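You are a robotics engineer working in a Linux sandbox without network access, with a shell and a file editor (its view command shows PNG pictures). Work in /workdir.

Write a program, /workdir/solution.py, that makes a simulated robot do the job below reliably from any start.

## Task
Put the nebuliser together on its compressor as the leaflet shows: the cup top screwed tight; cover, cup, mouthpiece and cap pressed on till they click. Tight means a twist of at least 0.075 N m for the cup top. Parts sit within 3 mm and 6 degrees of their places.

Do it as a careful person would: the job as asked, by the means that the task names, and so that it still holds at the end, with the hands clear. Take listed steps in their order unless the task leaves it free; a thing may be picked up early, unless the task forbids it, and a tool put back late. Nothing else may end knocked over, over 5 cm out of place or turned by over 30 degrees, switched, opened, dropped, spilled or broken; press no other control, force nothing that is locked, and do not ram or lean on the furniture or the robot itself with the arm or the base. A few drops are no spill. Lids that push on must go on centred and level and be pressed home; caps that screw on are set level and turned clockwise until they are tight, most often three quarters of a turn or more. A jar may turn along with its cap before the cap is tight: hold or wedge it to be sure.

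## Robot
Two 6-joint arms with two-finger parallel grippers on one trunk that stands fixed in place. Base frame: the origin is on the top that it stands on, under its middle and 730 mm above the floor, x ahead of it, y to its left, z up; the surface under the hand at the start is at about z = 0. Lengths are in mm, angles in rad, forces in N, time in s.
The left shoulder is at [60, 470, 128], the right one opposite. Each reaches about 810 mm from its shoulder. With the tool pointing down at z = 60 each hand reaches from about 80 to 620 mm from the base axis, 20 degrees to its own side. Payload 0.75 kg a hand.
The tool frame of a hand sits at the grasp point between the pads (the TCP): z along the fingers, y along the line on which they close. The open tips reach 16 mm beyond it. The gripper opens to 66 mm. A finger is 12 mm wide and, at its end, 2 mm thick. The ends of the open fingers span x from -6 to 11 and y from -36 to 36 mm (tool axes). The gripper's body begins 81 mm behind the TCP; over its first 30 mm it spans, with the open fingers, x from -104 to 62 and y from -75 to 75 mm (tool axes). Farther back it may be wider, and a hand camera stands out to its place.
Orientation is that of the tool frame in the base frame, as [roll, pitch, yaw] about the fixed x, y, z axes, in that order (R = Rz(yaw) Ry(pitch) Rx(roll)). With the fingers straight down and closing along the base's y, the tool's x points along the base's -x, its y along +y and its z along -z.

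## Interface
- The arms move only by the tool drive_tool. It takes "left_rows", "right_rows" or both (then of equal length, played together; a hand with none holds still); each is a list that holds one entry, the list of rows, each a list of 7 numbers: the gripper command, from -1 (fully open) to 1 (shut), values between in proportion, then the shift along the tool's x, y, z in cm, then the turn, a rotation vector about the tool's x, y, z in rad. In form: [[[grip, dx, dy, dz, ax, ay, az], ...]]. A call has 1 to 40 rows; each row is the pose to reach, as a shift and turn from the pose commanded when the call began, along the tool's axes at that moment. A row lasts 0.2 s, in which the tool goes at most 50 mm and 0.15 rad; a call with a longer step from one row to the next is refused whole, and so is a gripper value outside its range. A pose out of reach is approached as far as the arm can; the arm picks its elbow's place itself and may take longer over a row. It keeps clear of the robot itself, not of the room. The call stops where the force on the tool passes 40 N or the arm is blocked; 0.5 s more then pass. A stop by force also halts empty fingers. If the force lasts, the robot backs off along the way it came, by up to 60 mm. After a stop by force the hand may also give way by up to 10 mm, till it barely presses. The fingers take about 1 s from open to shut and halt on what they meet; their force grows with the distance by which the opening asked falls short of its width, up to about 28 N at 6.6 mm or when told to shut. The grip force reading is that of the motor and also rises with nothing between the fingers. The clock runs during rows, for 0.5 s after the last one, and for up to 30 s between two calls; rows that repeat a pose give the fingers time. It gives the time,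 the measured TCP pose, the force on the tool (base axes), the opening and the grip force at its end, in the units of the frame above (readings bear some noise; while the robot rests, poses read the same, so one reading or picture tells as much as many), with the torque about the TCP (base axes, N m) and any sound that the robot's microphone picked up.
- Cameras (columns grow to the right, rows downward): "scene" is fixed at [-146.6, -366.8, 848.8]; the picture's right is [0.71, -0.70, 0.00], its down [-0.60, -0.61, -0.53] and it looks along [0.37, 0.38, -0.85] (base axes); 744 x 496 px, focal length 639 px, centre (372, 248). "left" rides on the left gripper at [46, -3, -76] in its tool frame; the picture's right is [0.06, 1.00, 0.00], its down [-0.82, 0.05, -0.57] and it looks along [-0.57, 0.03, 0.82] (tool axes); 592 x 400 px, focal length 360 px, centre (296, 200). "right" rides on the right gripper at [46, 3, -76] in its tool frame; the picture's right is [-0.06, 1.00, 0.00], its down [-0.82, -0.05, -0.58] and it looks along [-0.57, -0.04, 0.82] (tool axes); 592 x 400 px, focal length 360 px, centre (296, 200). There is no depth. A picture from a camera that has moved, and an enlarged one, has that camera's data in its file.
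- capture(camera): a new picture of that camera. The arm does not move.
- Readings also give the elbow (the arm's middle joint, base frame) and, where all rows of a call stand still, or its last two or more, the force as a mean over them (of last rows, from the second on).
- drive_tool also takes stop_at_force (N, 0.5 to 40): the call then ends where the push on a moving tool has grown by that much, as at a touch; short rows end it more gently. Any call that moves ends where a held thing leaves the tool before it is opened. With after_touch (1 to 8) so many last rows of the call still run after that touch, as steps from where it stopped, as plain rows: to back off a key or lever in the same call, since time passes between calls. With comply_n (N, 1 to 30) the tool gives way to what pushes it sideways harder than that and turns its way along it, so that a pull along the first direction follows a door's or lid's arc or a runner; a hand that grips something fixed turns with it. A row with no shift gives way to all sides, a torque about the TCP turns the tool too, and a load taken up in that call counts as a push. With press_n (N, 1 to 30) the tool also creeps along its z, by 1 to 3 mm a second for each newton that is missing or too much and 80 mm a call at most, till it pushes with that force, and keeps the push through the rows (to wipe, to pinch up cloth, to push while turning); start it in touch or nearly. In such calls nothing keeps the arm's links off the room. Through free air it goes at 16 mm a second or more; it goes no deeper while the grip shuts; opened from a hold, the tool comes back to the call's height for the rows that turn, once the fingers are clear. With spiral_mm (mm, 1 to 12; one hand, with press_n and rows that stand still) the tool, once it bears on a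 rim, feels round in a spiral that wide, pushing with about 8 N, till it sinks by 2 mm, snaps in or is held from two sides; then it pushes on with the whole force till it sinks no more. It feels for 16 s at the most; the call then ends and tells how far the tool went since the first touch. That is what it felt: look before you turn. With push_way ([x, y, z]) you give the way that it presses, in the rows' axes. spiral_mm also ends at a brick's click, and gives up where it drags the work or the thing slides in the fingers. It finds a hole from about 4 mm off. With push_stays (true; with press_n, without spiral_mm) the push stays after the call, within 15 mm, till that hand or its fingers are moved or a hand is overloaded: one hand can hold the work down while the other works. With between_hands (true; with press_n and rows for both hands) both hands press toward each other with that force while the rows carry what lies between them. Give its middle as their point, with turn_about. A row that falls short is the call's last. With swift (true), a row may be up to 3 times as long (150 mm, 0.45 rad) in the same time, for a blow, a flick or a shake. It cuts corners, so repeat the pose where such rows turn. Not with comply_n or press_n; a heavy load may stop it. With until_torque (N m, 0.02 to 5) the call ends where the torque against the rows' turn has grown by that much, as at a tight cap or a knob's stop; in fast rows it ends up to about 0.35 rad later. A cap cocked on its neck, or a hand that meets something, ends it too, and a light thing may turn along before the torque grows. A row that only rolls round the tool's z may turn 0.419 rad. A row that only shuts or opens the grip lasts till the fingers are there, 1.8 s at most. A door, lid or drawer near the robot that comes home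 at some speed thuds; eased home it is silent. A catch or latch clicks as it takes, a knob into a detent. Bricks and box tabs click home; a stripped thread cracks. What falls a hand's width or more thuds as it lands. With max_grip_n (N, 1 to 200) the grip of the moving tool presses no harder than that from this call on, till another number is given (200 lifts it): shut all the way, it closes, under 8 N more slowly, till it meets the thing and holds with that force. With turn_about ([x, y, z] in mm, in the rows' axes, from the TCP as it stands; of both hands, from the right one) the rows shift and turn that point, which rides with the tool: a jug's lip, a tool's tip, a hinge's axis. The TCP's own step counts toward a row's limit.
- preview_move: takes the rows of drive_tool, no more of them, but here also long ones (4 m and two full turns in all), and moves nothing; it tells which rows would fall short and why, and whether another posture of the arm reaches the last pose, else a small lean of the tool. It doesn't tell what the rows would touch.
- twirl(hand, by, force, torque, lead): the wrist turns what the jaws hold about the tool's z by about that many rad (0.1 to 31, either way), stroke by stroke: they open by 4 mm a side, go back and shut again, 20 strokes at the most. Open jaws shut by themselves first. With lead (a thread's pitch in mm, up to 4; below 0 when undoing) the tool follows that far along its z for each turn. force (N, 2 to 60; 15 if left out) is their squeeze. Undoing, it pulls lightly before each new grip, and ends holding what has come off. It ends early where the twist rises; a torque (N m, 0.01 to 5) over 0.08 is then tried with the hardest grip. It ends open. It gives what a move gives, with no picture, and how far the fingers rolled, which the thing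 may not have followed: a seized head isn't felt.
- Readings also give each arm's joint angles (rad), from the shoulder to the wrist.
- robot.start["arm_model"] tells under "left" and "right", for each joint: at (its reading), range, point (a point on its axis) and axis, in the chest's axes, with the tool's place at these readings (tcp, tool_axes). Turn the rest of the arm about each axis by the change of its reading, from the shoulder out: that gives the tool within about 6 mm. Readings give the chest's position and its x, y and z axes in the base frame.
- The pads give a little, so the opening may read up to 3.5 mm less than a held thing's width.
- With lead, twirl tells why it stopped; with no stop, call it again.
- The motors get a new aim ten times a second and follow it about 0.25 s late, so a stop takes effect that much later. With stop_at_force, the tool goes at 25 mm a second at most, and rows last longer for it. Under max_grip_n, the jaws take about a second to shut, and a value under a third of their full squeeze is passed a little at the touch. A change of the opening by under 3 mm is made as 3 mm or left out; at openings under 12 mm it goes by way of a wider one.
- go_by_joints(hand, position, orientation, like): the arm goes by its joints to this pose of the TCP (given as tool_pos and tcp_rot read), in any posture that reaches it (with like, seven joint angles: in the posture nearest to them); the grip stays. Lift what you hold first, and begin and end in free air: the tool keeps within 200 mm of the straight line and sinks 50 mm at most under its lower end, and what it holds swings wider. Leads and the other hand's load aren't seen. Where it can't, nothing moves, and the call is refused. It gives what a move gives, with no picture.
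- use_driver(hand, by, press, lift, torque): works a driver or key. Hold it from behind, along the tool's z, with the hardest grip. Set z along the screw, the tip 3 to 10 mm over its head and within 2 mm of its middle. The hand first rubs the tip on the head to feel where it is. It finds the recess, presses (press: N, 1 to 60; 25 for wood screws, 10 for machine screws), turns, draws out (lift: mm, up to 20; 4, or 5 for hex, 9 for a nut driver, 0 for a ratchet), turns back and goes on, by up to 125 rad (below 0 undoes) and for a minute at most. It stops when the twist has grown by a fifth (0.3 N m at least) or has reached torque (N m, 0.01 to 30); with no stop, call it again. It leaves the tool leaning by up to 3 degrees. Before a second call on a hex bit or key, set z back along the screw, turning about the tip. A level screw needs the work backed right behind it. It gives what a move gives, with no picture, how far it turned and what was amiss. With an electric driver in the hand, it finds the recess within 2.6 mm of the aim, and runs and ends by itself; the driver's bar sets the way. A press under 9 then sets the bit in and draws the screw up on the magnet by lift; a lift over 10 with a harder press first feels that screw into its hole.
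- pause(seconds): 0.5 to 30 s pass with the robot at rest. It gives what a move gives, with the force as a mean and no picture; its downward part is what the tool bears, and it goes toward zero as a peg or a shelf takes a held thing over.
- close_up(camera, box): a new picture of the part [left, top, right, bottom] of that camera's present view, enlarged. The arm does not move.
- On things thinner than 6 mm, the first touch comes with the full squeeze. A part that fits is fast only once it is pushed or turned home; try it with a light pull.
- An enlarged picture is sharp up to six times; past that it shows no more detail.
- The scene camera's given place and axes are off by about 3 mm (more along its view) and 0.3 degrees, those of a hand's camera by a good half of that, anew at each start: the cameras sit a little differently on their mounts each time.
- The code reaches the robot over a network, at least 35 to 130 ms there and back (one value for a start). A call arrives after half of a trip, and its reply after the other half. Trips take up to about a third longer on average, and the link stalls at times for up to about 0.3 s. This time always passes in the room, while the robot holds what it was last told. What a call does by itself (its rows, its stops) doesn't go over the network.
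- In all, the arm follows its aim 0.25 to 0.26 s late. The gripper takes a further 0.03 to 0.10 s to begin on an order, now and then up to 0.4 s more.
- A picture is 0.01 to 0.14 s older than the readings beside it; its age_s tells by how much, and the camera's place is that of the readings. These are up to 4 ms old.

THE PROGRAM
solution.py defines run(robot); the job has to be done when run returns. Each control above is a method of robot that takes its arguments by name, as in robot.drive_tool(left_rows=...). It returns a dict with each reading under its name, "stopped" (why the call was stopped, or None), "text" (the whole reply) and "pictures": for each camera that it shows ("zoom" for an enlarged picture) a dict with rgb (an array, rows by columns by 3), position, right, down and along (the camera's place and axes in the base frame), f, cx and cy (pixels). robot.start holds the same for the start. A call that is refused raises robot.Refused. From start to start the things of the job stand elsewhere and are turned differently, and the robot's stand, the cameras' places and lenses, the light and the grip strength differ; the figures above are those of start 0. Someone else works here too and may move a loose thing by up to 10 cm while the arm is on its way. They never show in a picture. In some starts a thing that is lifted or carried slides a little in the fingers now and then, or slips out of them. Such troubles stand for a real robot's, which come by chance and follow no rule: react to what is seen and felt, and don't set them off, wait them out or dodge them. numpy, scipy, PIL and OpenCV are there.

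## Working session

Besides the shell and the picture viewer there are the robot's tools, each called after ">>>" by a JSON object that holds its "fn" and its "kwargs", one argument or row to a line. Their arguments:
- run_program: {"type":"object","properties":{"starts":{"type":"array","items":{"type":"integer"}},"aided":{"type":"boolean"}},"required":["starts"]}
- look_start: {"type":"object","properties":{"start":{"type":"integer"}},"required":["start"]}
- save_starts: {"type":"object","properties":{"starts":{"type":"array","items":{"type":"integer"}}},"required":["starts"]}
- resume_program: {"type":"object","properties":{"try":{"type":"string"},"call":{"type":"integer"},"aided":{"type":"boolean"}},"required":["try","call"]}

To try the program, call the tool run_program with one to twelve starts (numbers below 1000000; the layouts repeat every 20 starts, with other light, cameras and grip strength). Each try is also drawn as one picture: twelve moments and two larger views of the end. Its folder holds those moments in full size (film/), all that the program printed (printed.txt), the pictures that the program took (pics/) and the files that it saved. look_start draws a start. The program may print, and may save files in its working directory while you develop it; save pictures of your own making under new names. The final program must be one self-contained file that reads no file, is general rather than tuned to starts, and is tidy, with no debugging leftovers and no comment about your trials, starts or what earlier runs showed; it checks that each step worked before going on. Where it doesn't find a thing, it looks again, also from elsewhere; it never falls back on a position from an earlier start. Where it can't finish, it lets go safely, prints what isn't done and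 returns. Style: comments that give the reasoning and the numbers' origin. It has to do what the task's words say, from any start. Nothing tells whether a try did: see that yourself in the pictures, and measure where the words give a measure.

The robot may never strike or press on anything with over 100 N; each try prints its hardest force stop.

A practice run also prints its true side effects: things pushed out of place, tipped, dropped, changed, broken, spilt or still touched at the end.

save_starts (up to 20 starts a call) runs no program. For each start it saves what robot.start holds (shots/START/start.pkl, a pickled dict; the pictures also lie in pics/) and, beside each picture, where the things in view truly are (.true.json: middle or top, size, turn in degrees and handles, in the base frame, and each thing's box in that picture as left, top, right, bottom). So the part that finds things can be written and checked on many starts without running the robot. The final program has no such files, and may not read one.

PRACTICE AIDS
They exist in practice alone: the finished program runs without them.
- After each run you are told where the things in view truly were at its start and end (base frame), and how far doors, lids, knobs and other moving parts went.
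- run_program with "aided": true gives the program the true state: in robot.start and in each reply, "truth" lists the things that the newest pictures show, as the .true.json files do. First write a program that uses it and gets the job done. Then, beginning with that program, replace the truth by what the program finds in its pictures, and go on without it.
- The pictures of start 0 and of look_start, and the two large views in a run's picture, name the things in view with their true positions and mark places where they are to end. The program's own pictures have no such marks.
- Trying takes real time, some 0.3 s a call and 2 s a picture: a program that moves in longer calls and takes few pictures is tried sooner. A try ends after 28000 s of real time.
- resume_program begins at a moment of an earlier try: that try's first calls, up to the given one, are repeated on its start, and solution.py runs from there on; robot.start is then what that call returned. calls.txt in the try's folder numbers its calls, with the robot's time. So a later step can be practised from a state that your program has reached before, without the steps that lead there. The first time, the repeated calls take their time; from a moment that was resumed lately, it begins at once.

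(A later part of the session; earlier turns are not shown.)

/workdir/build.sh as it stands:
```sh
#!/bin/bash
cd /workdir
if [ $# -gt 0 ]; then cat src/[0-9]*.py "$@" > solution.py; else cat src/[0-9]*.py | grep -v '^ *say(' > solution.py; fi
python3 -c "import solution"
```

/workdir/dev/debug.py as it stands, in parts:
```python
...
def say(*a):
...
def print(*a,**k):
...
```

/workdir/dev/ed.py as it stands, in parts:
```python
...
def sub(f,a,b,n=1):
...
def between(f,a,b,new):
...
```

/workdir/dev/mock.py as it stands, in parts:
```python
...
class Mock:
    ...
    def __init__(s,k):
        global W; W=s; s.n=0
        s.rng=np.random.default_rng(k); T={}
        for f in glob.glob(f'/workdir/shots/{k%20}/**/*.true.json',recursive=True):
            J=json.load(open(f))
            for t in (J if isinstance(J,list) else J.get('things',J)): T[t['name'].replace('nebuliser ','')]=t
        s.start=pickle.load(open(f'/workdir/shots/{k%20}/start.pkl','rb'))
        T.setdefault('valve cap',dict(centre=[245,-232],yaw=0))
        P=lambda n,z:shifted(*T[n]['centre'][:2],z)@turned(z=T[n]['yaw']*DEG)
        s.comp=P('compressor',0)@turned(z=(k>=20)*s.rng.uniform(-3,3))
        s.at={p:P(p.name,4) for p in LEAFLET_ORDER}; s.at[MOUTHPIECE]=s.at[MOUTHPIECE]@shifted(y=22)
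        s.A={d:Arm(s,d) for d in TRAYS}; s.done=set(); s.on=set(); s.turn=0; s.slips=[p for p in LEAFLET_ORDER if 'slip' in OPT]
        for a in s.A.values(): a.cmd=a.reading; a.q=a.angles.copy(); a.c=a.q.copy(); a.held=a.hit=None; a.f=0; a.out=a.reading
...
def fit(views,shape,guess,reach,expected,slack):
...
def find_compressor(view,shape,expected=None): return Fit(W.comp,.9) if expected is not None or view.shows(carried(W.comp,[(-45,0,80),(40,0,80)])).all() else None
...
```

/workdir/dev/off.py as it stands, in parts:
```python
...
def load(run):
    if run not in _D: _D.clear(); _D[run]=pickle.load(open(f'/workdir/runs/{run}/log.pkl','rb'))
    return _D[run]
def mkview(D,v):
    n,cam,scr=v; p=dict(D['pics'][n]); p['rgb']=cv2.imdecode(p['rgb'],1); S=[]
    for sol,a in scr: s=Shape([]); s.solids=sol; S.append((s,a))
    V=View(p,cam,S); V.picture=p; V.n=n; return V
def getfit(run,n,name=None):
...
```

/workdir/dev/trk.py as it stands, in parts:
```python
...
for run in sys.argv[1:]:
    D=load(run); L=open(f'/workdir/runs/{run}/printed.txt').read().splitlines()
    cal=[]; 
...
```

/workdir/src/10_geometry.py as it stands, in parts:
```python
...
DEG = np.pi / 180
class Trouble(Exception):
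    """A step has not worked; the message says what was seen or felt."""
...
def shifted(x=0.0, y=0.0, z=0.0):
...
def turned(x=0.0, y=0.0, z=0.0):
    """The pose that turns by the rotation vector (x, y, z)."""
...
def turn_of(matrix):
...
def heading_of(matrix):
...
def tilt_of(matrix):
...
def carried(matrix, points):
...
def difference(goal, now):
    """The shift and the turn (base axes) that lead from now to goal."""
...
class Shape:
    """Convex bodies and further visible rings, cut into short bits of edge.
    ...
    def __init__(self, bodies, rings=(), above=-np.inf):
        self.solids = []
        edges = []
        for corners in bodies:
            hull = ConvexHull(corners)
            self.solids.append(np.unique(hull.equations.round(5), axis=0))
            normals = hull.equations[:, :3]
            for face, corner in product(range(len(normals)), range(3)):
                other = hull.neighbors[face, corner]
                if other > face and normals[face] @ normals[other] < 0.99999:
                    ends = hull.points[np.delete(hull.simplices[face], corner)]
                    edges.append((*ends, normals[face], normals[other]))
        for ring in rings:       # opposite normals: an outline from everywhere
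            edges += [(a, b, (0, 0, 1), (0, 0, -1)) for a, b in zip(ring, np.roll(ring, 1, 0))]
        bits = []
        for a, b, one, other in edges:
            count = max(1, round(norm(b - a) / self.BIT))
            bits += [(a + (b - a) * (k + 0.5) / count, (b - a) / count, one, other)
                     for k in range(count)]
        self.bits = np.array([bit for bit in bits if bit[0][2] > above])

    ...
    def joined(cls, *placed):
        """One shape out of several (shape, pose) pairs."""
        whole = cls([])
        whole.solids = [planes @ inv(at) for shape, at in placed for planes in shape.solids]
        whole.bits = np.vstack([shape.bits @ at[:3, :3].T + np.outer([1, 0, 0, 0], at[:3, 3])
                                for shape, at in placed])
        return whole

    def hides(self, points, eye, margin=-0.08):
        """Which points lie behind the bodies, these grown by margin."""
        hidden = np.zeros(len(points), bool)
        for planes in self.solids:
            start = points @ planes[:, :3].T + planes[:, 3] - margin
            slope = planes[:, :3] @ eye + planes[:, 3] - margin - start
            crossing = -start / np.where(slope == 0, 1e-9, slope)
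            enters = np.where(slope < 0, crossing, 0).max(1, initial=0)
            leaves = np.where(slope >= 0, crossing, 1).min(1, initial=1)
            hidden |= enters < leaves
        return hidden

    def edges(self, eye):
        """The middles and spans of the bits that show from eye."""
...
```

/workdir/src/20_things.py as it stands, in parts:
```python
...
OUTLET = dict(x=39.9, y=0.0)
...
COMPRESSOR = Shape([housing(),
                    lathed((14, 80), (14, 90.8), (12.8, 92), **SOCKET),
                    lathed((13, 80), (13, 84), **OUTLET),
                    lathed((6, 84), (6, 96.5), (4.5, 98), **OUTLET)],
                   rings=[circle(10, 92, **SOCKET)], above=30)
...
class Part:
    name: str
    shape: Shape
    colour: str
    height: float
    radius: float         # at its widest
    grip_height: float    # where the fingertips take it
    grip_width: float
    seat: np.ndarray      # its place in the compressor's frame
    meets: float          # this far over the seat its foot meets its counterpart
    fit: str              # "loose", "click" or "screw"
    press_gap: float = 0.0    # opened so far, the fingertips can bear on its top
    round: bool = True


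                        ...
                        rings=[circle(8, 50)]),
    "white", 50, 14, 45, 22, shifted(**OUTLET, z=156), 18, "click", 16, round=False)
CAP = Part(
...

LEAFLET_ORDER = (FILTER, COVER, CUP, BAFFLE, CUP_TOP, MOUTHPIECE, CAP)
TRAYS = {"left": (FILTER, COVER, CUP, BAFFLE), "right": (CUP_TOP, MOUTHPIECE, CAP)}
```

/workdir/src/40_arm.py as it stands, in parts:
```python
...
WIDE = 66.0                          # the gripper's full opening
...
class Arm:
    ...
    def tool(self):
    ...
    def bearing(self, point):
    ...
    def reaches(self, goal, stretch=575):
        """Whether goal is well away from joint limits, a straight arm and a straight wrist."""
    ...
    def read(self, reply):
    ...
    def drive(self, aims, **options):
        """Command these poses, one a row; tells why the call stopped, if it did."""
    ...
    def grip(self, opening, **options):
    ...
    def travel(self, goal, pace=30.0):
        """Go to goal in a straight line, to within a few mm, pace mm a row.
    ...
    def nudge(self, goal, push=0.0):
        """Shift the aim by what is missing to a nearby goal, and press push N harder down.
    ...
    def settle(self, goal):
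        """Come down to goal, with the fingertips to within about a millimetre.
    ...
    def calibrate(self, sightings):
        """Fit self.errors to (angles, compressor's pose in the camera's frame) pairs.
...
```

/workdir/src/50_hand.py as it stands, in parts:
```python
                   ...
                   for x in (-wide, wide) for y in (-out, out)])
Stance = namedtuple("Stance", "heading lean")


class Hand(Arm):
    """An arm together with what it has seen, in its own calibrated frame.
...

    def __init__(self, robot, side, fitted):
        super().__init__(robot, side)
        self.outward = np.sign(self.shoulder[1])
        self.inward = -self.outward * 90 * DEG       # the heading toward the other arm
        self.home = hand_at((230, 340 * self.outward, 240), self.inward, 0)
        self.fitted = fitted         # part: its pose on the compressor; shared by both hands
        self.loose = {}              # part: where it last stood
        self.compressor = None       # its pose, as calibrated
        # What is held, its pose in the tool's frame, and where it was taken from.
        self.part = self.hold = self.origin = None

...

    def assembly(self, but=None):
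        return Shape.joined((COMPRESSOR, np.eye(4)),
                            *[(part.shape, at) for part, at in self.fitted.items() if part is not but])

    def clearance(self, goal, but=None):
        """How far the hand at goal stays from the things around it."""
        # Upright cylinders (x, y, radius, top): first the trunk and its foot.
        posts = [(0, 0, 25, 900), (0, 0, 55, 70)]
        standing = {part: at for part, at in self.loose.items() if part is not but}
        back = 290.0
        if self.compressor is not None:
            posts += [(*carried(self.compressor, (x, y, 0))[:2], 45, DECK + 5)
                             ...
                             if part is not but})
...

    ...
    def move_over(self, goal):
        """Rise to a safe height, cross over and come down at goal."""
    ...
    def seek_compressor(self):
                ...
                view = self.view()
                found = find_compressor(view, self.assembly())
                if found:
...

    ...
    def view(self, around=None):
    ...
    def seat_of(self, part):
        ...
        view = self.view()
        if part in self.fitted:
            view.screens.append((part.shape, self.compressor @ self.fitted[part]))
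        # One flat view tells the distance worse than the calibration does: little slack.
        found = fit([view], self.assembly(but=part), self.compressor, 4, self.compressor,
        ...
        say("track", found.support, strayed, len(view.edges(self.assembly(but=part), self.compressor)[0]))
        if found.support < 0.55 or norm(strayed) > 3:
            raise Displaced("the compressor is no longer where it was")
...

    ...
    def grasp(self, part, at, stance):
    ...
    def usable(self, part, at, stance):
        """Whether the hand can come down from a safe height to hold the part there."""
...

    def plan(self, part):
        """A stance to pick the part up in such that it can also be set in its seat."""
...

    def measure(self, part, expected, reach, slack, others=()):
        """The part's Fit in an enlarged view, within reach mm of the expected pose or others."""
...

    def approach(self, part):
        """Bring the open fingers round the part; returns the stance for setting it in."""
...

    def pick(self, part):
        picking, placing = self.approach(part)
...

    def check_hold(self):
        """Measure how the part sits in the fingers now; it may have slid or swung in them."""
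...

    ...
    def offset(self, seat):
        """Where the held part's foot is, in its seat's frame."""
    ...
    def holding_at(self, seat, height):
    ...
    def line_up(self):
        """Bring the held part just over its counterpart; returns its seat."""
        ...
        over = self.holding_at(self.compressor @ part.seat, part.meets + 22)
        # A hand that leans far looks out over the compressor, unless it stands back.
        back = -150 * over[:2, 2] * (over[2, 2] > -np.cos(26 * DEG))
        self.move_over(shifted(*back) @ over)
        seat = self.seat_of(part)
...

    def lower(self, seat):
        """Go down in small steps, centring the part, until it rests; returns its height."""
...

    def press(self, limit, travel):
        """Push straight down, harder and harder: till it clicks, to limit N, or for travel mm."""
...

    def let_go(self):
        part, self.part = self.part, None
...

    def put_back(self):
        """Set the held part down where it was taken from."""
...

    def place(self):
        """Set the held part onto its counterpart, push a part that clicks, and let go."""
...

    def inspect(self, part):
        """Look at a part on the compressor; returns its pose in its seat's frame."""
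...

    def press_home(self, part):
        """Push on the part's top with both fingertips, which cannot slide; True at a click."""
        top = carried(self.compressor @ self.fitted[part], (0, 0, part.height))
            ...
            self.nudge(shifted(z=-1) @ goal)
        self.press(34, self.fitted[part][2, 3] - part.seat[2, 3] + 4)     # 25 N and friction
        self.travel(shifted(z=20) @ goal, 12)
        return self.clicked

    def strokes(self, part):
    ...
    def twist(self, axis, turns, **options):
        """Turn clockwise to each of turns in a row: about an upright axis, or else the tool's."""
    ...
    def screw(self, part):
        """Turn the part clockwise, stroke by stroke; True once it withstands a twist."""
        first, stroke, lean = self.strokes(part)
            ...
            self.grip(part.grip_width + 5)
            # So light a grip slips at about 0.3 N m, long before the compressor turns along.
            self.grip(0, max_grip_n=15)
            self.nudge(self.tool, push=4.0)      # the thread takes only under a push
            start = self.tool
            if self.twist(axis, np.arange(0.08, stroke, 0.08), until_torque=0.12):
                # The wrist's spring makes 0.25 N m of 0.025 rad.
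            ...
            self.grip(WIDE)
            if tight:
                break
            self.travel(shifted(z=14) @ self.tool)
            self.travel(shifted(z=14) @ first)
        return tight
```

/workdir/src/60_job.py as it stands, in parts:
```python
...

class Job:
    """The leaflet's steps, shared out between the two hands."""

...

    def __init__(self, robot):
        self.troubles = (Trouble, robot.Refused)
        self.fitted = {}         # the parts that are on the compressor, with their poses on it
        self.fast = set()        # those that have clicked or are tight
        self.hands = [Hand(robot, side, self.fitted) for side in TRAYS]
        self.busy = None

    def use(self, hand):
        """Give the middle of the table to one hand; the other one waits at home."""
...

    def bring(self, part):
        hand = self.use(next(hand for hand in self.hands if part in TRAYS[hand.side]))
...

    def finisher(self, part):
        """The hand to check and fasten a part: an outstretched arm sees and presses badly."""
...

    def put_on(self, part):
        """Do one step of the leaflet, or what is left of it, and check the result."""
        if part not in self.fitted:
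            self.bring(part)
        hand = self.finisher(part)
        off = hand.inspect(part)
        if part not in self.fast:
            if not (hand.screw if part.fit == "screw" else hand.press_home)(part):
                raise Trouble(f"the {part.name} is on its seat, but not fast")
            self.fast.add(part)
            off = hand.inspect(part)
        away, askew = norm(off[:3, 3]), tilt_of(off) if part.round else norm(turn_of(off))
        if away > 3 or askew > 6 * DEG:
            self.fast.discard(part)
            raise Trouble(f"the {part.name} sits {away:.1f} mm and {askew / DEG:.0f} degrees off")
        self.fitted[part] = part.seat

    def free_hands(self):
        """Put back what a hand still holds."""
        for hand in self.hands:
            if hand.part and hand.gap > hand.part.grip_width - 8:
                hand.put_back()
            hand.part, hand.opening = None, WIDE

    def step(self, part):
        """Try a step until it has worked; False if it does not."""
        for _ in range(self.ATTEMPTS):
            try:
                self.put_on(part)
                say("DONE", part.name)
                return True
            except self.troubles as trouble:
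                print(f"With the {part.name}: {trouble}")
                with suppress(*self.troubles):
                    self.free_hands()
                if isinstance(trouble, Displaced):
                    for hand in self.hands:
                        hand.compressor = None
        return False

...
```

View /workdir/pics/m.png

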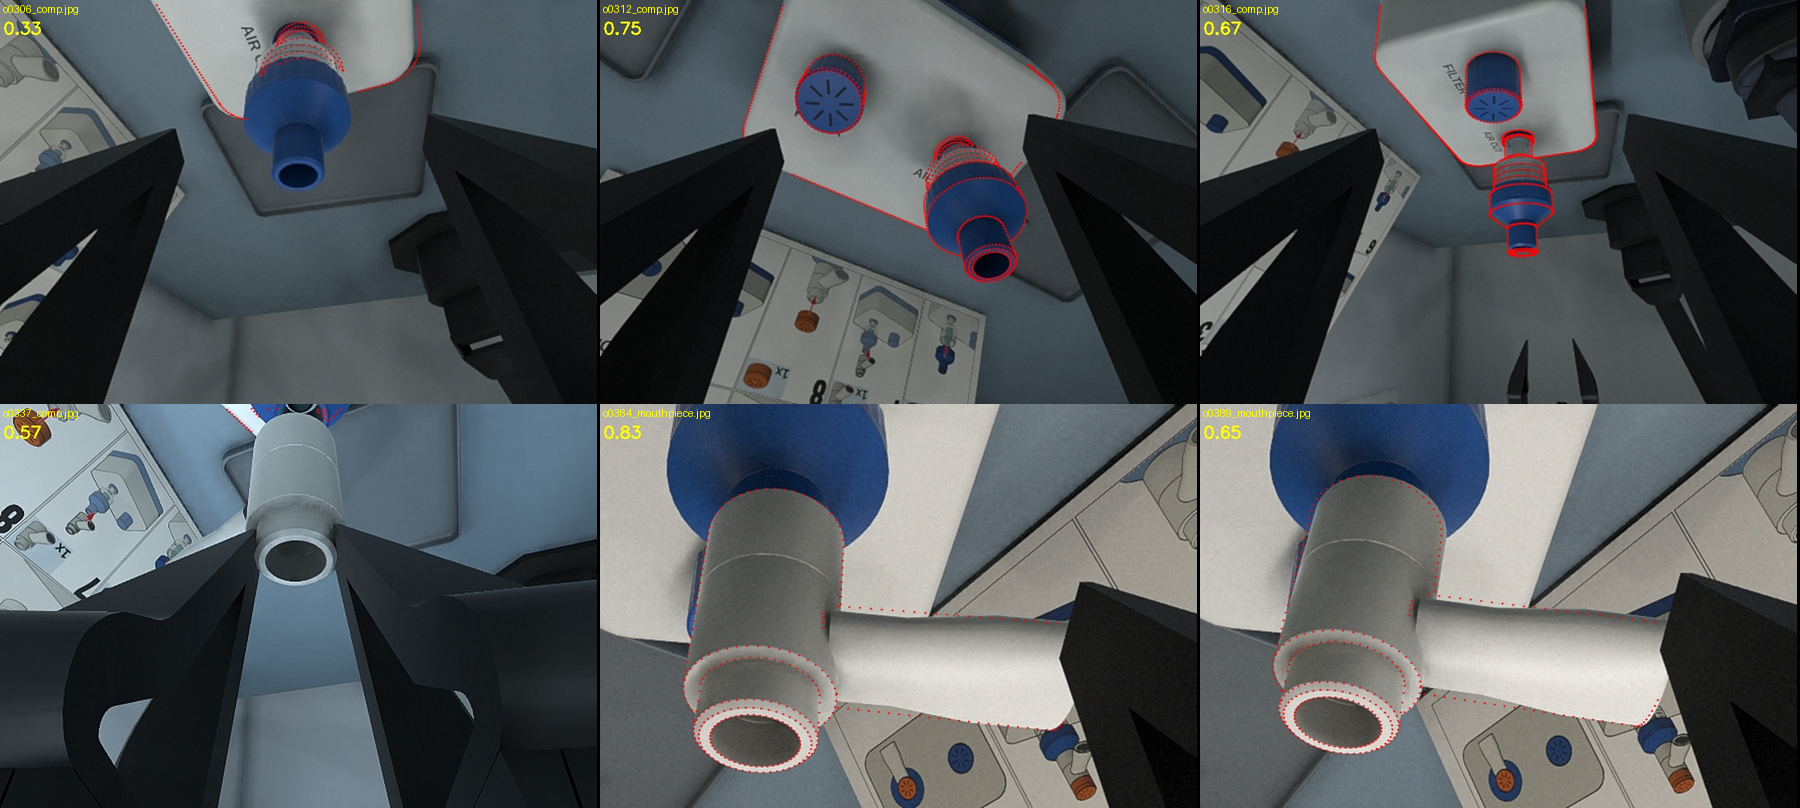

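```bash
cd /workdir && cat > dev/tr.py <<'E'
"""tr.py RUN a b name[,name]: say lines merged with truth changes"""
import pickle,sys,re
run,a,b,names=sys.argv[1],int(sys.argv[2]),int(sys.argv[3]),sys.argv[4].split(',')
D=pickle.load(open(f'/workdir/runs/{run}/log.pkl','rb')); last={}; S={}
import os
for l in open(f'/workdir/runs/{run}/'+('say.txt' if os.path.exists(f'/workdir/runs/{run}/say.txt') else 'printed.txt')):
    m=re.match(r'\[(\d+)\] *(.*)',l)
    if m: S.setdefault(int(m[1]),[]).append(re.sub(' +',' ',m[2])[:90])
for n,(name,kw,r) in enumerate(D['log'],1):
    o=[]
    for t in r.get('truth') or []:
        nm=t['name'].replace('nebuliser ','')
        if nm in names:
            v=(*map(int,t['centre']),int(t['yaw']),t['tilt'])
            if last.get(nm)!=v: o.append('%s%s'%(nm[:4],v))
            last[nm]=v
    if a<=n<=b and (o or n in S): print(n,*S.get(n,[]),'|',*o)
E
grep -n "plan mouth\|DONE mouth" runs/021_start30/say.txt; python3 dev/tr.py 021_start30 388 436 mouthpiece; python3 dev/tr.py 019_start0 341 383 mouthpiece
```

```text
176:[335] plan mouthpiece 23.44 48.06 12.0
227:[419] DONE mouthpiece
388 press [-1.01 -0.2 -6.3 ] [-1.8 -3.3 9.6] | mout(357, -114, 187, -76, 1)
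389 press [-0.42 0.1 -7.39] [ 5. 5.8 19.1] | mout(358, -113, 187, -76, 2)
390 end [ 0.99 -1.27 4.25] False | mout(357, -114, 186, -76, 0)
396 track 0.87 [-0.55 -1.16 -0.36] 390 |
397 inspect mouthpiece 0.83 [0.04 0.27 3.94] [-0.4 0.08 -0.65] |
408 press [-0.3 -0.09 0.01] [10.7 12. 13.6] |
409 press [-0.4 -0.2 0.02] [ 5.6 5.7 11.1] |
410 press [-0.4 -0.2 -0.08] [ 9.6 10.8 16.9] |
411 press [-0.7 -0.6 -0.28] [ 7.3 9.6 19.7] | mout(357, -114, 185, -76, 1)
412 press [-0.8 -0.6 -0.38] [-1.8 -2.1 14.8] |
413 press [-0.6 -0.6 -0.6] [-6.6 -6.4 14.8] |
414 !! drive_tool ['heard: snap'] press [-0.2 -0.21 -4.71] [ 5.5 7. 26.6] | mout(357, -114, 181, -76, 1)
415 | mout(357, -114, 181, -76, 0)
418 track 0.81 [-0.41 -1.16 -0.4 ] 386 |
419 inspect mouthpiece 0.84 [ 0. 0.45 -0.63] [-0.05 0.01 -0.69] DONE mouthpiece plan valve cap 41.8 48.06 12.0 |
422 spot valve cap [ 291.54 -262.79 3.57] -0.36 0.97 |
427 at grasp 0.99 [-0.21 0.19 0.01] |
429 gap 26.8 |
434 track 0.79 [-0.56 -1.23 -0.36] 417 |
436 hold 0.99 [-0.02 0.61 -1.93 0.16 0.05 0.01] grip point [ 3.29 -0.13 16.75] 26.8 |
341 step [ 0.13 -0.26 22.73] 0.09 [ 8.5 19.1 6.2] | mout(245, -36, 204, -5, 0)
342 step [ 0.24 -0.35 20.63] 0.09 [ 8.3 19.1 7.3] | mout(245, -36, 201, -5, 0)
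343 step [ 0.13 -0.68 18.82] 0.05 [ 8.7 19. 7.1] | mout(245, -36, 200, -5, 0)
344 step [-0.32 0.49 17.43] 0.15 [ 8.1 18.8 7.5] | mout(245, -35, 198, -5, 0)
345 step [-1.22 0.17 16.83] 0.32 [ 7.6 19.3 7.1] | mout(244, -35, 198, -5, 0)
346 step [ 0.22 0.24 14.04] 0.26 [ 8.3 18.2 7.2] | mout(245, -35, 195, -6, 0)
347 step [ 0.24 -0.08 13.75] 0.48 [ 3.4 10.9 4. ] | mout(245, -36, 194, -6, 1)
348 step [ 0.14 -0.09 13.75] 0.48 [3.6 7.8 1.6] |
349 step [ 0.23 0.19 12.74] 0.38 [-1.8 -6.2 2.8] | mout(245, -36, 193, -5, 0)
350 step [ 0.22 0.29 12.74] 0.38 [1.5 1.9 8.7] |
351 step [0.08 0.22 9.72] 0.04 [-3.2 -9.2 2. ] | mout(245, -35, 191, -5, 0)
352 step [0.07 0.32 9.12] 0.04 [ 1.2 3.5 11.4] | mout(245, -35, 190, -5, 0)
353 step [0.16 0.42 7.12] 0.04 [-0.2 3.3 11.2] | mout(245, -35, 188, -5, 0)
354 step [0.14 0.62 6.72] 0.04 [-2.6 -4.6 7.5] |
355 step [0.33 1.22 5.93] 0.12 [ 3.2 8. 16.3] | mout(245, -35, 187, -5, 1)
356 step [0.52 1.49 5.74] 0.17 [-1.8 -4.5 10.4] | mout(245, -35, 187, -5, 2)
357 step [0.52 1.49 5.74] 0.17 [ 2.6 5.9 18. ] |
358 step [0.39 1.18 5.04] 0.27 [ 1. 4.4 15. ] lowered 5.04 | mout(245, -35, 187, -6, 2)
359 press [-0. -0.1 -0.39] [ 4.4 10.7 22.6] | mout(245, -35, 186, -6, 2)
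360 end [0.15 0.56 4.53] False | mout(244, -36, 186, -6, 1)
362 | mout(245, -35, 186, -6, 1)
365 track 0.97 [-0.17 -0.5 0.88] 0.94 |
366 inspect mouthpiece 0.71 [-0.25 0.4 3.84] [-0.63 0.14 0.2 ] |
370 | mout(244, -35, 186, -6, 1)
372 | mout(245, -35, 186, -6, 1)
374 | mout(244, -35, 186, -6, 1)
376 | mout(245, -34, 187, -6, 4)
378 press [-0.2 -0.2 0. ] [ 4.1 7.4 19. ] |
379 press [-0.5 -1.3 -0.62] [ 1.8 2.5 18.8] | mout(244, -35, 185, -6, 2)
380 press [-0.8 -2.2 -2.35] [ 3.9 5.8 23.9] | mout(244, -35, 183, -6, 1)
381 press [-0.89 -2.79 -3.98] [-1.3 -8.1 18.8] | mout(244, -36, 181, -6, 1)
382 | mout(244, -35, 181, -6, 1)
383 | mout(244, -36, 181, -6, 1)
```

```bash
cd /workdir && cat > /tmp/a.py <<'E'
exec(open('/workdir/dev/off.py').read())
import cProfile,pstats
run='021_start25'; D=load(run)
class R: start=D['start']
H=Hand(R,'right',{p:p.seat for p in LEAFLET_ORDER[:5]}); S=[]
def go():
  for n in range(308,321,2):
    v,f=getfit(run,n,'comp'); H.read(D['log'][n-2][2]); t=time.time()
    r=find_compressor(v,H.assembly(),None if n==308 else shifted(185,-9)@turned(z=89*DEG)); S.append((H.angles,inv(v.camera)@r.pose)); print(n,r.support,time.time()-t)
  c,m=H.calibrate(S); print(c[:3,3],heading_of(c)/DEG,m,H.errors[:9]/DEG)
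cProfile.run('go()','/tmp/p'); pstats.Stats('/tmp/p').sort_stats('tottime').print_stats(6)
print([len(s) for s in H.assembly().solids],len(H.assembly().bits))
E
python3 /tmp/a.py | cut -c1-150; grep errors runs/021_start25/say.txt | head -2
```

```text
308 0.8596185780706379 1.1119682788848877
310 0.8901247772928499 0.8680260181427002
312 0.8792557917396537 0.9758894443511963
314 0.8052169137072841 0.8500833511352539
316 0.811548931772067 0.9219028949737549
318 0.8145871265405003 0.8624136447906494
320 0.8648468294941228 0.9359359741210938
[188.84 -12.07   0.  ] 89.00214401858743 [0.89 1.39 2.26 2.03 1.66 0.97 1.2 ] [-0.02  0.03  0.46 -1.79 -0.86  4.96  0.07  0.1  -0.04]
Sun Jan  3 02:26:06 2027    /tmp/p

         1534993 function calls (1534911 primitive calls) in 8.000 seconds

   Ordered by: internal time
   List reduced from 370 to 6 due to restriction <6>

   ncalls  tottime  percall  cumtime  percall filename:lineno(function)
      401    4.697    0.012    5.405    0.013 <string>:135(hides)
    18237    0.864    0.000    0.864    0.000 {method 'reduce' of 'numpy.ufunc' objects}
     4065    0.285    0.000    1.042    0.000 <string>:564(chain)
      196    0.208    0.001    5.576    0.028 <string>:147(edges)
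    28692    0.178    0.000    0.178    0.000 {Rodrigues}


[326, 98, 50, 98, 146, 98, 50, 98, 98, 98, 98, 98] 11508
[16] errors [ 0.    0.42  0.08 -3.54 -1.08 -1.43  0.04 -0.36 -0.02] [ 0.15 -0.16  0.23] [197.52  -0.19   0.  ] 91.38
[72] errors [-0.01 -0.27  0.84 -1.81 -0.69  5.19  0.25 -0.17  0.07] [ 0.49  0.41 -0.15] [187.08 -12.11   0.  ] 90.15
```

```bash
cd /workdir && cat > /tmp/e.py <<'E'
import sys; sys.path.insert(0,'/workdir/dev')
from ed import *
g='src/10_geometry.py'
sub(g,"""        self.solids = []
""","""        self.solids = []         # each body's planes, and the centre and radius of a ball round it
""")
sub(g,"""            self.solids.append(np.unique(hull.equations.round(5), axis=0))
""","""            centre = (hull.min_bound + hull.max_bound) / 2
            self.solids.append((np.unique(hull.equations.round(5), axis=0),
                                centre, norm(corners - centre, axis=1).max()))
""")
sub(g,"""        whole.solids = [planes @ inv(at) for shape, at in placed for planes in shape.solids]
""","""        whole.solids = [(planes @ inv(at), carried(at, centre), radius)
                        for shape, at in placed for planes, centre, radius in shape.solids]
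""")
between(g,"        for planes in self.solids:","        return hidden","""        rays = (points - eye) / norm(points - eye, axis=1)[:, None]
        for planes, centre, radius in self.solids:
            near = ~hidden & (norm(np.cross(rays, centre - eye), axis=1) < radius + 2 * abs(margin))
            start = points[near] @ planes[:, :3].T + planes[:, 3] - margin
            slope = planes[:, :3] @ eye + planes[:, 3] - margin - start
            crossing = -start / np.where(slope == 0, 1e-9, slope)
            enters = crossing.max(1, where=slope < 0, initial=0)
            leaves = crossing.min(1, where=slope >= 0, initial=1)
            hidden[near] = enters < leaves
""")
sub('dev/off.py',"s.solids=sol;","s.solids=[x if isinstance(x,tuple) else (x,np.zeros(3),1e4) for x in sol];")
t='src/20_things.py'
sub(t,"""    round: bool = True
""","""    push: float = 15.0        # the most to push it with while held: fingers slide from 20 N on
    round: bool = True
""")
sub(t,""""white", 50, 14, 45, 22, shifted(**OUTLET, z=156), 18, "click", 16, round=False)""",
""""white", 50, 14, 43.5, 22, shifted(**OUTLET, z=156), 18, "click", 16,
    push=30, round=False)     # sliding fingers come to bear on its shoulder""")
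sub(t,"""LEAFLET_ORDER = ""","""LEAFLET_ORDER = """)
open('/workdir/'+t,'a').write('''
class Progress:
    """How far the job has got; both hands share this."""

    def __init__(self):
        self.fitted = {}         # the parts that are on the compressor, with their poses on it
        self.fast = set()        # those that have clicked, are tight, or need neither
        self.checked = set()     # those that have been seen to sit home

    def shape(self, but=None):
        """The compressor with what is on it; parts not yet checked only hide edges."""
        placed = {part: (part.shape, at) for part, at in self.fitted.items() if part is not but}
        bare = COMPRESSOR, np.eye(4)
        shape = Shape.joined(bare, *[placed[part] for part in placed if part in self.checked])
        shape.solids = Shape.joined(bare, *placed.values()).solids
        return shape

''')
f='src/50_hand.py'
sub(f,"side, fitted):","side, progress):")
sub(f,"""        self.fitted = fitted         # part: its pose on the compressor; shared by both hands
""","""        self.progress, self.fitted = progress, progress.fitted
""")
between(f,"    def assembly(","    def clearance(","")
sub(f,"self.assembly(","self.progress.shape(",0)
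sub(f,"""        if part in self.fitted:
            view.screens.append((part.shape, self.compressor @ self.fitted[part]))
""","")
sub(f,"fit([view], self.progress.shape(but=part), self.compressor","fit([view], self.progress.shape(), self.compressor")
sub(f,"len(view.edges(self.progress.shape(but=part),","len(view.edges(self.progress.shape(),")
sub(f,"found.support < 0.55 or norm(strayed) > 3","found.support < 0.58 or norm(strayed) > 2.5")
sub(f,"""        # A hand that leans far looks out over the compressor, unless it stands back.
        back = -150 * over[:2, 2] * (over[2, 2] > -np.cos(26 * DEG))
""","""        # A hand that leans looks out over the compressor, unless it stands back.
        back = -160 * over[:2, 2] * (over[2, 2] > -np.cos(15 * DEG))
""")
between(f,"    def plan(","    def measure(",'''    def placings(self, part):
        """The stances in which the hand can set the part in its seat, the best first."""
        seat = self.compressor @ part.seat
        # With less than 12 degrees of lean the camera would see little of a held part's foot.
        for lean, aside in sorted(product(np.arange(12, 50, 4) * DEG, ASIDES),
                                  key=lambda option: option[0] + 0.2 * abs(option[1])):
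            stance = Stance(self.bearing(seat[:3, 3]) + aside, lean)
            if self.usable(part, seat, stance):
                yield stance

    def plan(self, part):
        """A stance to pick the part up in, and the one in which it then gets to its seat."""
        stands, seat = self.loose[part], self.compressor @ part.seat
        for placing in self.placings(part):
            for heading in (self.bearing(stands[:3, 3]) + ASIDES if part.round
                            else [placing.heading + heading_of(stands) - heading_of(seat)]):
                if self.usable(part, stands, Stance(heading, placing.lean)):
                    say("plan", part.name, heading / DEG, placing.heading / DEG, placing.lean / DEG)
                    return Stance(heading, placing.lean), placing
        raise Trouble(f"the {self.side} hand has no way to bring the {part.name} to its seat")

''')
sub(f,'''Stance = namedtuple("Stance", "heading lean")
''','''Stance = namedtuple("Stance", "heading lean")
ASIDES = np.array(sorted(range(-180, 180, 10), key=abs)) * DEG      # from the arm's own bearing
''')
between(f,"    def pick(","    def check_hold(",'''    def take_hold(self, part, at):
        self.grip(part.grip_width + 5)       # in two stages, so as to meet it slowly
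        self.grip(0, max_grip_n=200)
        say("gap", self.gap)
        if abs(self.gap + 1.5 - part.grip_width) > 3:      # the pads give by 1.5 mm
            raise Trouble(f"the fingers closed to {self.gap:.0f} mm on the {part.name}")
        self.part, self.hold = part, inv(self.tool) @ at

    def pick(self, part):
        picking, placing = self.approach(part)
        self.origin = self.loose.pop(part)
        if part.round:           # its frame is chosen so that the hand ends up as planned
            turn = heading_of(self.compressor @ part.seat) - placing.heading + picking.heading
            self.origin = self.origin @ turned(z=turn - heading_of(self.origin))
        self.take_hold(part, self.origin)
        self.travel(shifted(z=25) @ self.tool, 8)      # slowly: some parts stand on pegs

''')
between(f,"    def press(","    def let_go(",'''    def press(self, part, limit, travel):
        """Push straight down, harder and harder: till it clicks, to limit N, or for travel mm."""
        start, aims, sunk, gain = self.tool, [], 0.0, 0.0
        while not self.clicked and self.force[2] < limit and sunk < travel and len(aims) < 30:
            aims.append(self.aim)
            # A part that yields is followed down, or the wrist would swing and cock it.
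            if self.nudge(shifted(z=-sunk - np.clip(0.6 * gain, 0, 1)) @ start, push=1.8):
                aims = []        # the stop has taken the push off
                break
            say("   press", difference(self.tool, start)[:3], self.force)
            gain = start[2, 3] - self.tool[2, 3] - sunk
            sunk += gain
        if aims:
            self.drive([shifted(z=-sunk * k / len(aims)) @ aim for k, aim in enumerate(aims[::-1], 1)])
        if self.clicked:
            self.progress.fast.add(part)

''')
between(f,"    def place(","    def inspect(",'''    def push_in(self, seat):
        """Lower the held part, press one that clicks, and let go; False if it lands on a rim."""
        part, self.clicked = self.part, False
        height = self.lower(seat)
        say("lowered", height)
        if height > part.meets - 4:
            return False
        self.fitted[part] = part.seat @ shifted(z=max(height, 0))
        if part.fit == "click":
            self.press(part, part.push, max(height, 0) + 4)
        elif part.fit == "loose":
            self.progress.fast.add(part)
        say("end", self.offset(seat), self.clicked)
        self.let_go()
        return True

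    def place(self):
        # If it keeps landing on the rim, the measurement is a little off: feel around.
        for aside in ((0, 0), (0, 0), (0, 1.5), (0, -1.5), (1.5, 0), (-1.5, 0)):
            if self.push_in(shifted(*aside) @ self.line_up()):
                return
        raise Trouble(f"the {self.part.name} does not go onto its seat")

    def straighten(self, part, off):
        """Take hold of a part that sits off its seat by so much, and steer it in."""
        seat = self.compressor @ part.seat
        for stance in self.placings(part):
            goal = seat @ off @ inv(seat) @ self.grasp(part, seat, stance)
            if self.reaches(goal):
                self.opening = min(WIDE, part.grip_width + 16)
                self.move_over(shifted(z=part.height - part.grip_height + 10) @ goal)
                self.settle(goal)
                self.take_hold(part, seat @ off)
                for _ in range(2):
                    self.nudge(self.holding_at(seat, off[2, 3]))
                if not self.push_in(seat):
                    self.let_go()
                return

''')
sub(f,'''which cannot slide; True at a click."""''','''which cannot slide there."""''')
sub(f,"""        self.press(34, self.fitted[part][2, 3] - part.seat[2, 3] + 4)     # 25 N and friction
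        self.travel(shifted(z=20) @ goal, 12)
        return self.clicked
""","""        self.press(part, 34, self.fitted[part][2, 3] - part.seat[2, 3] + 4)    # 25 N and friction
        self.travel(shifted(z=20) @ goal, 12)
""")
sub(f,'''stroke by stroke; True once it withstands a twist."""''','''stroke by stroke, until it withstands a twist."""''')
sub(f,"""            # So light a grip slips at about 0.3 N m, long before the compressor turns along.
            self.grip(0, max_grip_n=15)""","""            self.grip(0, max_grip_n=12)          # so light a grip slips before the thread can strip""")
sub(f,"np.arange(0.08, stroke, 0.08)","np.arange(0.04, stroke, 0.04)")
sub(f,"""            if tight:
                break
            self.travel(shifted(z=14) @ self.tool)
            self.travel(shifted(z=14) @ first)
        return tight
""","""            if tight:
                self.progress.fast.add(part)
                self.fitted[part] = part.seat
                return
            self.travel(shifted(z=14) @ self.tool)
            self.travel(shifted(z=14) @ first)
""")
j='src/60_job.py'
between(j,"        self.fitted = {}","        self.busy = None","""        self.progress = Progress()
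        self.hands = [Hand(robot, side, self.progress) for side in TRAYS]
""")
between(j,"    def bring(","    def finisher(",'''    def forget_compressor(self):
        for hand in self.hands:
            hand.compressor = None

    def bring(self, part):
        hand = self.use(next(hand for hand in self.hands if part in TRAYS[hand.side]))
        self.progress.fast.discard(part)
        hand.pick(part)
        hand.place()

''')
between(j,"    def put_on(","    def step(",'''    def put_on(self, part):
        """Do one step of the leaflet, or what is left of it, and check the result."""
        if part not in self.progress.fitted:
            self.bring(part)
        hand = self.finisher(part)
        off = hand.inspect(part)
        # A part that is pressed or turned while cocked only wedges.
        if askew(part, off) > 4 * DEG and (part.fit == "loose" or part not in self.progress.fast) \\
                or part.fit == "loose" and off[2, 3] > 2:
            hand.straighten(part, off)
            off = hand.inspect(part)
        if part not in self.progress.fast:
            if part.fit == "screw":
                hand.screw(part)
                self.forget_compressor()       # the last twist shifts it by a mm or two
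            else:
                hand.press_home(part)
            if part not in self.progress.fast:
                raise Trouble("it is on its seat, but not fast")
            off = self.use(hand).inspect(part)
        if norm(off[:3, 3]) > 3 or askew(part, off) > 6 * DEG:
            if part.fit == "screw":
                self.progress.fast.discard(part)
            raise Trouble(f"it sits {norm(off[:3, 3]):.1f} mm and "
                          f"{askew(part, off) / DEG:.0f} degrees off its place")
        self.progress.fitted[part] = part.seat
        self.progress.checked.add(part)

    def free_hand(self):
        """Put back what the working hand still holds, and open it."""
        hand = self.busy
        part = hand.part
        if part and part not in self.progress.fitted and hand.gap > part.grip_width - 8:
            hand.put_back()
        hand.part = None
        hand.grip(hand.gap + 14)

''')
sub(j,"self.free_hands()","self.free_hand()")
sub(j,"""                    for hand in self.hands:
                        hand.compressor = None
""","""                    self.forget_compressor()
""")
sub(j,"class Job:",'''def askew(part, off):
    """The angle by which a part at that pose in its seat's frame is off."""
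    return tilt_of(off) if part.round else norm(turn_of(off))


class Job:''')
E
python3 /tmp/e.py; python3 dev/mock.py "[10,14,5,3]" track | awk '/track/{printf "%s ",$NF;next}{print}'; ./build.sh dev/debug.py
```

```text
layout 10
155 362 325 208 139 249 248 158 493 222 351 351 260 397 408 461 The nebuliser is put together.
   calls 476 10s
layout 14
89 381 64 250 157 348 348 220 570 134 351 351 70 372 315 423 The nebuliser is put together.
   calls 469 10s
layout 5
203 507 146 378 165 340 340 238 559 138 204 204 101 251 286 311 The nebuliser is put together.
   calls 447 8s
layout 3
276 419 193 291 155 230 230 177 396 163 350 352 226 388 373 437 The nebuliser is put together.
   calls 461 9s
```

>>> {"fn": "run_program", "kwargs": {
  "starts": [34,25,21,22,23,24],
  "aided": true
}}

```text
start 34: the program ran to its end; ended at 728 s after 510 calls; force stops 1, the hardest at 40 N; side effects: none; picture: runs/022_start34/film.png
truly, at the start (base frame, mm): nebuliser compressor middle [304.0, -12.0, 49.0], turned 114.0 degrees; air filter middle [238.0, 166.0, 15.0], turned -88.0 degrees; baffle middle [336.0, 255.0, 29.0], turned -88.0 degrees; filter cover middle [240.0, 250.0, 18.0], turned -88.0 degrees; nebuliser cup middle [336.0, 175.0, 32.0], turned -88.0 degrees; cup top middle [346.0, -227.0, 27.0], turned -87.0 degrees; mouthpiece middle [310.0, -313.0, 29.0], turned -87.0 degrees; valve cap middle [241.0, -223.0, 12.0], turned -83.0 degrees; mouthpiece tray middle [300.0, -269.0, 7.0], turned -87.0 degrees; filter tray middle [289.0, 209.0, 7.0], turned -88.0 degrees; nebuliser leaflet middle [542.0, 20.0, 133.0], turned -95.0 degrees
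truly, at the end (base frame, mm): nebuliser compressor middle [304.0, -12.0, 49.0], turned 114.0 degrees; filter cover middle [317.0, -55.0, 94.0], turned -102.0 degrees; nebuliser cup middle [287.0, 25.0, 112.0], turned -104.0 degrees; cup top middle [287.0, 25.0, 151.0], turned 118.0 degrees; mouthpiece middle [307.0, 34.0, 181.0], turned 114.0 degrees; valve cap middle [287.0, 25.0, 204.0], turned -50.0 degrees; mouthpiece tray middle [302.0, -267.0, 7.0], turned -87.0 degrees; filter tray middle [289.0, 210.0, 7.0], turned -88.0 degrees
[190] With the cup: it is on its seat, but not fast
[510] The nebuliser is put together.
[510] cpu 49 wall 711

start 25: the program ran to its end; ended at 804 s after 532 calls; force stops 0; side effects: none; picture: runs/022_start25/film.png
truly, at the start (base frame, mm): nebuliser compressor middle [182.0, -8.0, 49.0], turned 91.0 degrees; air filter middle [149.0, 166.0, 15.0], turned -96.0 degrees; baffle middle [257.0, 242.0, 29.0], turned -96.0 degrees; filter cover middle [161.0, 249.0, 18.0], turned -96.0 degrees; nebuliser cup middle [247.0, 162.0, 32.0], turned -96.0 degrees; cup top middle [204.0, -216.0, 27.0], turned -106.0 degrees; mouthpiece middle [142.0, -285.0, 29.0], turned -106.0 degrees; valve cap middle [106.0, -178.0, 12.0], turned -102.0 degrees; nebuliser leaflet middle [472.0, 6.0, 133.0], turned -93.0 degrees; filter tray middle [204.0, 203.0, 7.0], turned -96.0 degrees; mouthpiece tray middle [147.0, -241.0, 7.0], turned -106.0 degrees
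truly, at the end (base frame, mm): nebuliser compressor middle [184.0, -9.0, 49.0], turned 90.0 degrees; baffle middle [184.0, 30.0, 134.0], turned -123.0 degrees; filter cover middle [178.0, -54.0, 94.0], turned -111.0 degrees; nebuliser cup middle [184.0, 31.0, 112.0], turned -113.0 degrees; cup top middle [184.0, 31.0, 151.0], turned 75.0 degrees; mouthpiece middle [206.0, 30.0, 181.0], turned 88.0 degrees; valve cap middle [184.0, 31.0, 204.0], turned -108.0 degrees; mouthpiece tray middle [147.0, -240.0, 7.0], turned -106.0 degrees; filter tray middle [204.0, 203.0, 7.0], turned -96.0 degrees; nebuliser leaflet middle [472.0, 6.0, 133.0], turned -93.0 degrees
[339] With the mouthpiece: the fingers closed to 26 mm on the mouthpiece
[367] With the mouthpiece: the compressor is no longer where it was
[532] The nebuliser is put together.
[532] cpu 74 wall 807

start 21: the program ran to its end; ended at 690 s after 486 calls; force stops 0; side effects: none; picture: runs/022_start21/film.png
truly, at the start (base frame, mm): nebuliser compressor middle [294.0, -89.0, 49.0], turned -180.0 degrees; air filter middle [287.0, 130.0, 15.0], turned -90.0 degrees; baffle middle [387.0, 216.0, 29.0], turned -90.0 degrees; filter cover middle [291.0, 214.0, 18.0], turned -90.0 degrees; nebuliser cup middle [385.0, 136.0, 32.0], turned -90.0 degrees; cup top middle [357.0, -267.0, 27.0], turned -101.0 degrees; mouthpiece middle [301.0, -342.0, 29.0], turned -101.0 degrees; valve cap middle [256.0, -238.0, 12.0], turned -97.0 degrees; filter tray middle [339.0, 172.0, 7.0], turned -90.0 degrees; mouthpiece tray middle [302.0, -297.0, 7.0], turned -101.0 degrees; nebuliser leaflet middle [579.0, -102.0, 133.0], turned -89.0 degrees
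truly, at the end (base frame, mm): nebuliser compressor middle [294.0, -89.0, 49.0], turned -180.0 degrees; baffle middle [254.0, -89.0, 134.0], turned -125.0 degrees; filter cover middle [339.0, -93.0, 94.0], turned -77.0 degrees; nebuliser cup middle [254.0, -89.0, 112.0], turned -116.0 degrees; cup top middle [254.0, -89.0, 151.0], turned 108.0 degrees; mouthpiece middle [254.0, -67.0, 182.0], turned 179.0 degrees; valve cap middle [254.0, -89.0, 204.0], turned -83.0 degrees; mouthpiece tray middle [302.0, -297.0, 7.0], turned -101.0 degrees; filter tray middle [338.0, 172.0, 7.0], turned -90.0 degrees; nebuliser leaflet middle [579.0, -102.0, 133.0], turned -89.0 degrees
[486] The nebuliser is put together.
[486] cpu 56 wall 709

start 22: the program ran to its end; ended at 275 s after 183 calls; force stops 0; side effects: none; picture: runs/022_start22/film.png
truly, at the start (base frame, mm): nebuliser compressor middle [273.0, -58.0, 49.0], turned -64.0 degrees; air filter middle [287.0, 149.0, 15.0], turned -89.0 degrees; baffle middle [385.0, 237.0, 29.0], turned -89.0 degrees; filter cover middle [289.0, 233.0, 18.0], turned -89.0 degrees; nebuliser cup middle [385.0, 157.0, 32.0], turned -89.0 degrees; cup top middle [343.0, -248.0, 27.0], turned -94.0 degrees; mouthpiece middle [297.0, -329.0, 29.0], turned -94.0 degrees; valve cap middle [240.0, -232.0, 12.0], turned -90.0 degrees; mouthpiece tray middle [292.0, -284.0, 7.0], turned -94.0 degrees; filter tray middle [338.0, 192.0, 7.0], turned -89.0 degrees; nebuliser leaflet middle [614.0, -12.0, 133.0], turned -89.0 degrees
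truly, at the end (base frame, mm): nebuliser compressor middle [273.0, -58.0, 49.0], turned -64.0 degrees; baffle middle [392.0, 237.0, 29.0], turned -92.0 degrees; filter cover middle [257.0, -15.0, 94.0], turned -111.0 degrees; nebuliser cup middle [404.0, 199.0, 25.0], turned 124.0 degrees; cup top middle [343.0, -248.0, 27.0], turned -94.0 degrees; mouthpiece middle [297.0, -329.0, 29.0], turned -94.0 degrees; valve cap middle [240.0, -232.0, 12.0], turned -90.0 degrees; mouthpiece tray middle [292.0, -284.0, 7.0], turned -94.0 degrees; filter tray middle [346.0, 191.0, 7.0], turned -88.0 degrees
[121] With the cup: the cup is not to be seen
[136] With the cup: the cup is not to be seen
[151] With the cup: the cup is not to be seen
[166] With the cup: the cup is not to be seen
[181] With the cup: the cup is not to be seen
[183] Not done: cup, baffle, cup top, mouthpiece, valve cap
[183] cpu 30 wall 236

start 23: the program ran to its end; ended at 681 s after 482 calls; force stops 0; side effects: none; picture: runs/022_start23/film.png
truly, at the start (base frame, mm): nebuliser compressor middle [161.0, -5.0, 49.0], turned -119.0 degrees; air filter middle [136.0, 178.0, 15.0], turned -90.0 degrees; baffle middle [236.0, 264.0, 29.0], turned -90.0 degrees; filter cover middle [140.0, 262.0, 18.0], turned -90.0 degrees; nebuliser cup middle [234.0, 184.0, 32.0], turned -90.0 degrees; cup top middle [222.0, -182.0, 27.0], turned -90.0 degrees; mouthpiece middle [182.0, -267.0, 29.0], turned -90.0 degrees; valve cap middle [117.0, -174.0, 12.0], turned -85.0 degrees; nebuliser leaflet middle [437.0, 61.0, 133.0], turned -97.0 degrees; filter tray middle [188.0, 220.0, 7.0], turned -90.0 degrees; mouthpiece tray middle [174.0, -223.0, 7.0], turned -90.0 degrees
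truly, at the end (base frame, mm): nebuliser compressor middle [160.0, -5.0, 49.0], turned -119.0 degrees; baffle middle [142.0, -41.0, 134.0], turned -110.0 degrees; filter cover middle [186.0, 32.0, 94.0], turned -91.0 degrees; nebuliser cup middle [141.0, -40.0, 112.0], turned -113.0 degrees; cup top middle [141.0, -40.0, 151.0], turned 108.0 degrees; mouthpiece middle [122.0, -31.0, 181.0], turned -117.0 degrees; valve cap middle [141.0, -40.0, 204.0], turned -80.0 degrees; filter tray middle [188.0, 221.0, 7.0], turned -90.0 degrees; mouthpiece tray middle [174.0, -223.0, 7.0], turned -90.0 degrees; nebuliser leaflet middle [437.0, 61.0, 133.0], turned -97.0 degrees
[421] With the valve cap: the valve cap is no longer where it was
[482] The nebuliser is put together.
[482] cpu 52 wall 684

start 24: the program ran to its end; ended at 704 s after 494 calls; force stops 0; side effects: none; picture: runs/022_start24/film.png
truly, at the start (base frame, mm): nebuliser compressor middle [185.0, -64.0, 49.0], turned -112.0 degrees; air filter middle [211.0, 172.0, 15.0], turned -95.0 degrees; baffle middle [318.0, 249.0, 29.0], turned -95.0 degrees; filter cover middle [222.0, 255.0, 18.0], turned -95.0 degrees; nebuliser cup middle [309.0, 170.0, 32.0], turned -95.0 degrees; cup top middle [286.0, -250.0, 27.0], turned -90.0 degrees; mouthpiece middle [246.0, -334.0, 29.0], turned -90.0 degrees; valve cap middle [182.0, -242.0, 12.0], turned -86.0 degrees; nebuliser leaflet middle [467.0, -146.0, 133.0], turned -92.0 degrees; filter tray middle [266.0, 209.0, 7.0], turned -95.0 degrees; mouthpiece tray middle [238.0, -290.0, 7.0], turned -90.0 degrees
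truly, at the end (base frame, mm): nebuliser compressor middle [185.0, -64.0, 49.0], turned -112.0 degrees; baffle middle [170.0, -101.0, 134.0], turned -124.0 degrees; filter cover middle [207.0, -24.0, 94.0], turned -117.0 degrees; nebuliser cup middle [170.0, -101.0, 112.0], turned -125.0 degrees; cup top middle [170.0, -101.0, 151.0], turned 89.0 degrees; mouthpiece middle [150.0, -92.0, 181.0], turned -113.0 degrees; valve cap middle [170.0, -101.0, 204.0], turned -74.0 degrees; mouthpiece tray middle [236.0, -286.0, 7.0], turned -89.0 degrees; filter tray middle [266.0, 209.0, 7.0], turned -95.0 degrees; nebuliser leaflet middle [467.0, -146.0, 133.0], turned -92.0 degrees
[388] With the valve cap: the compressor is no longer where it was
[494] The nebuliser is put together.
[494] cpu 72 wall 727
```

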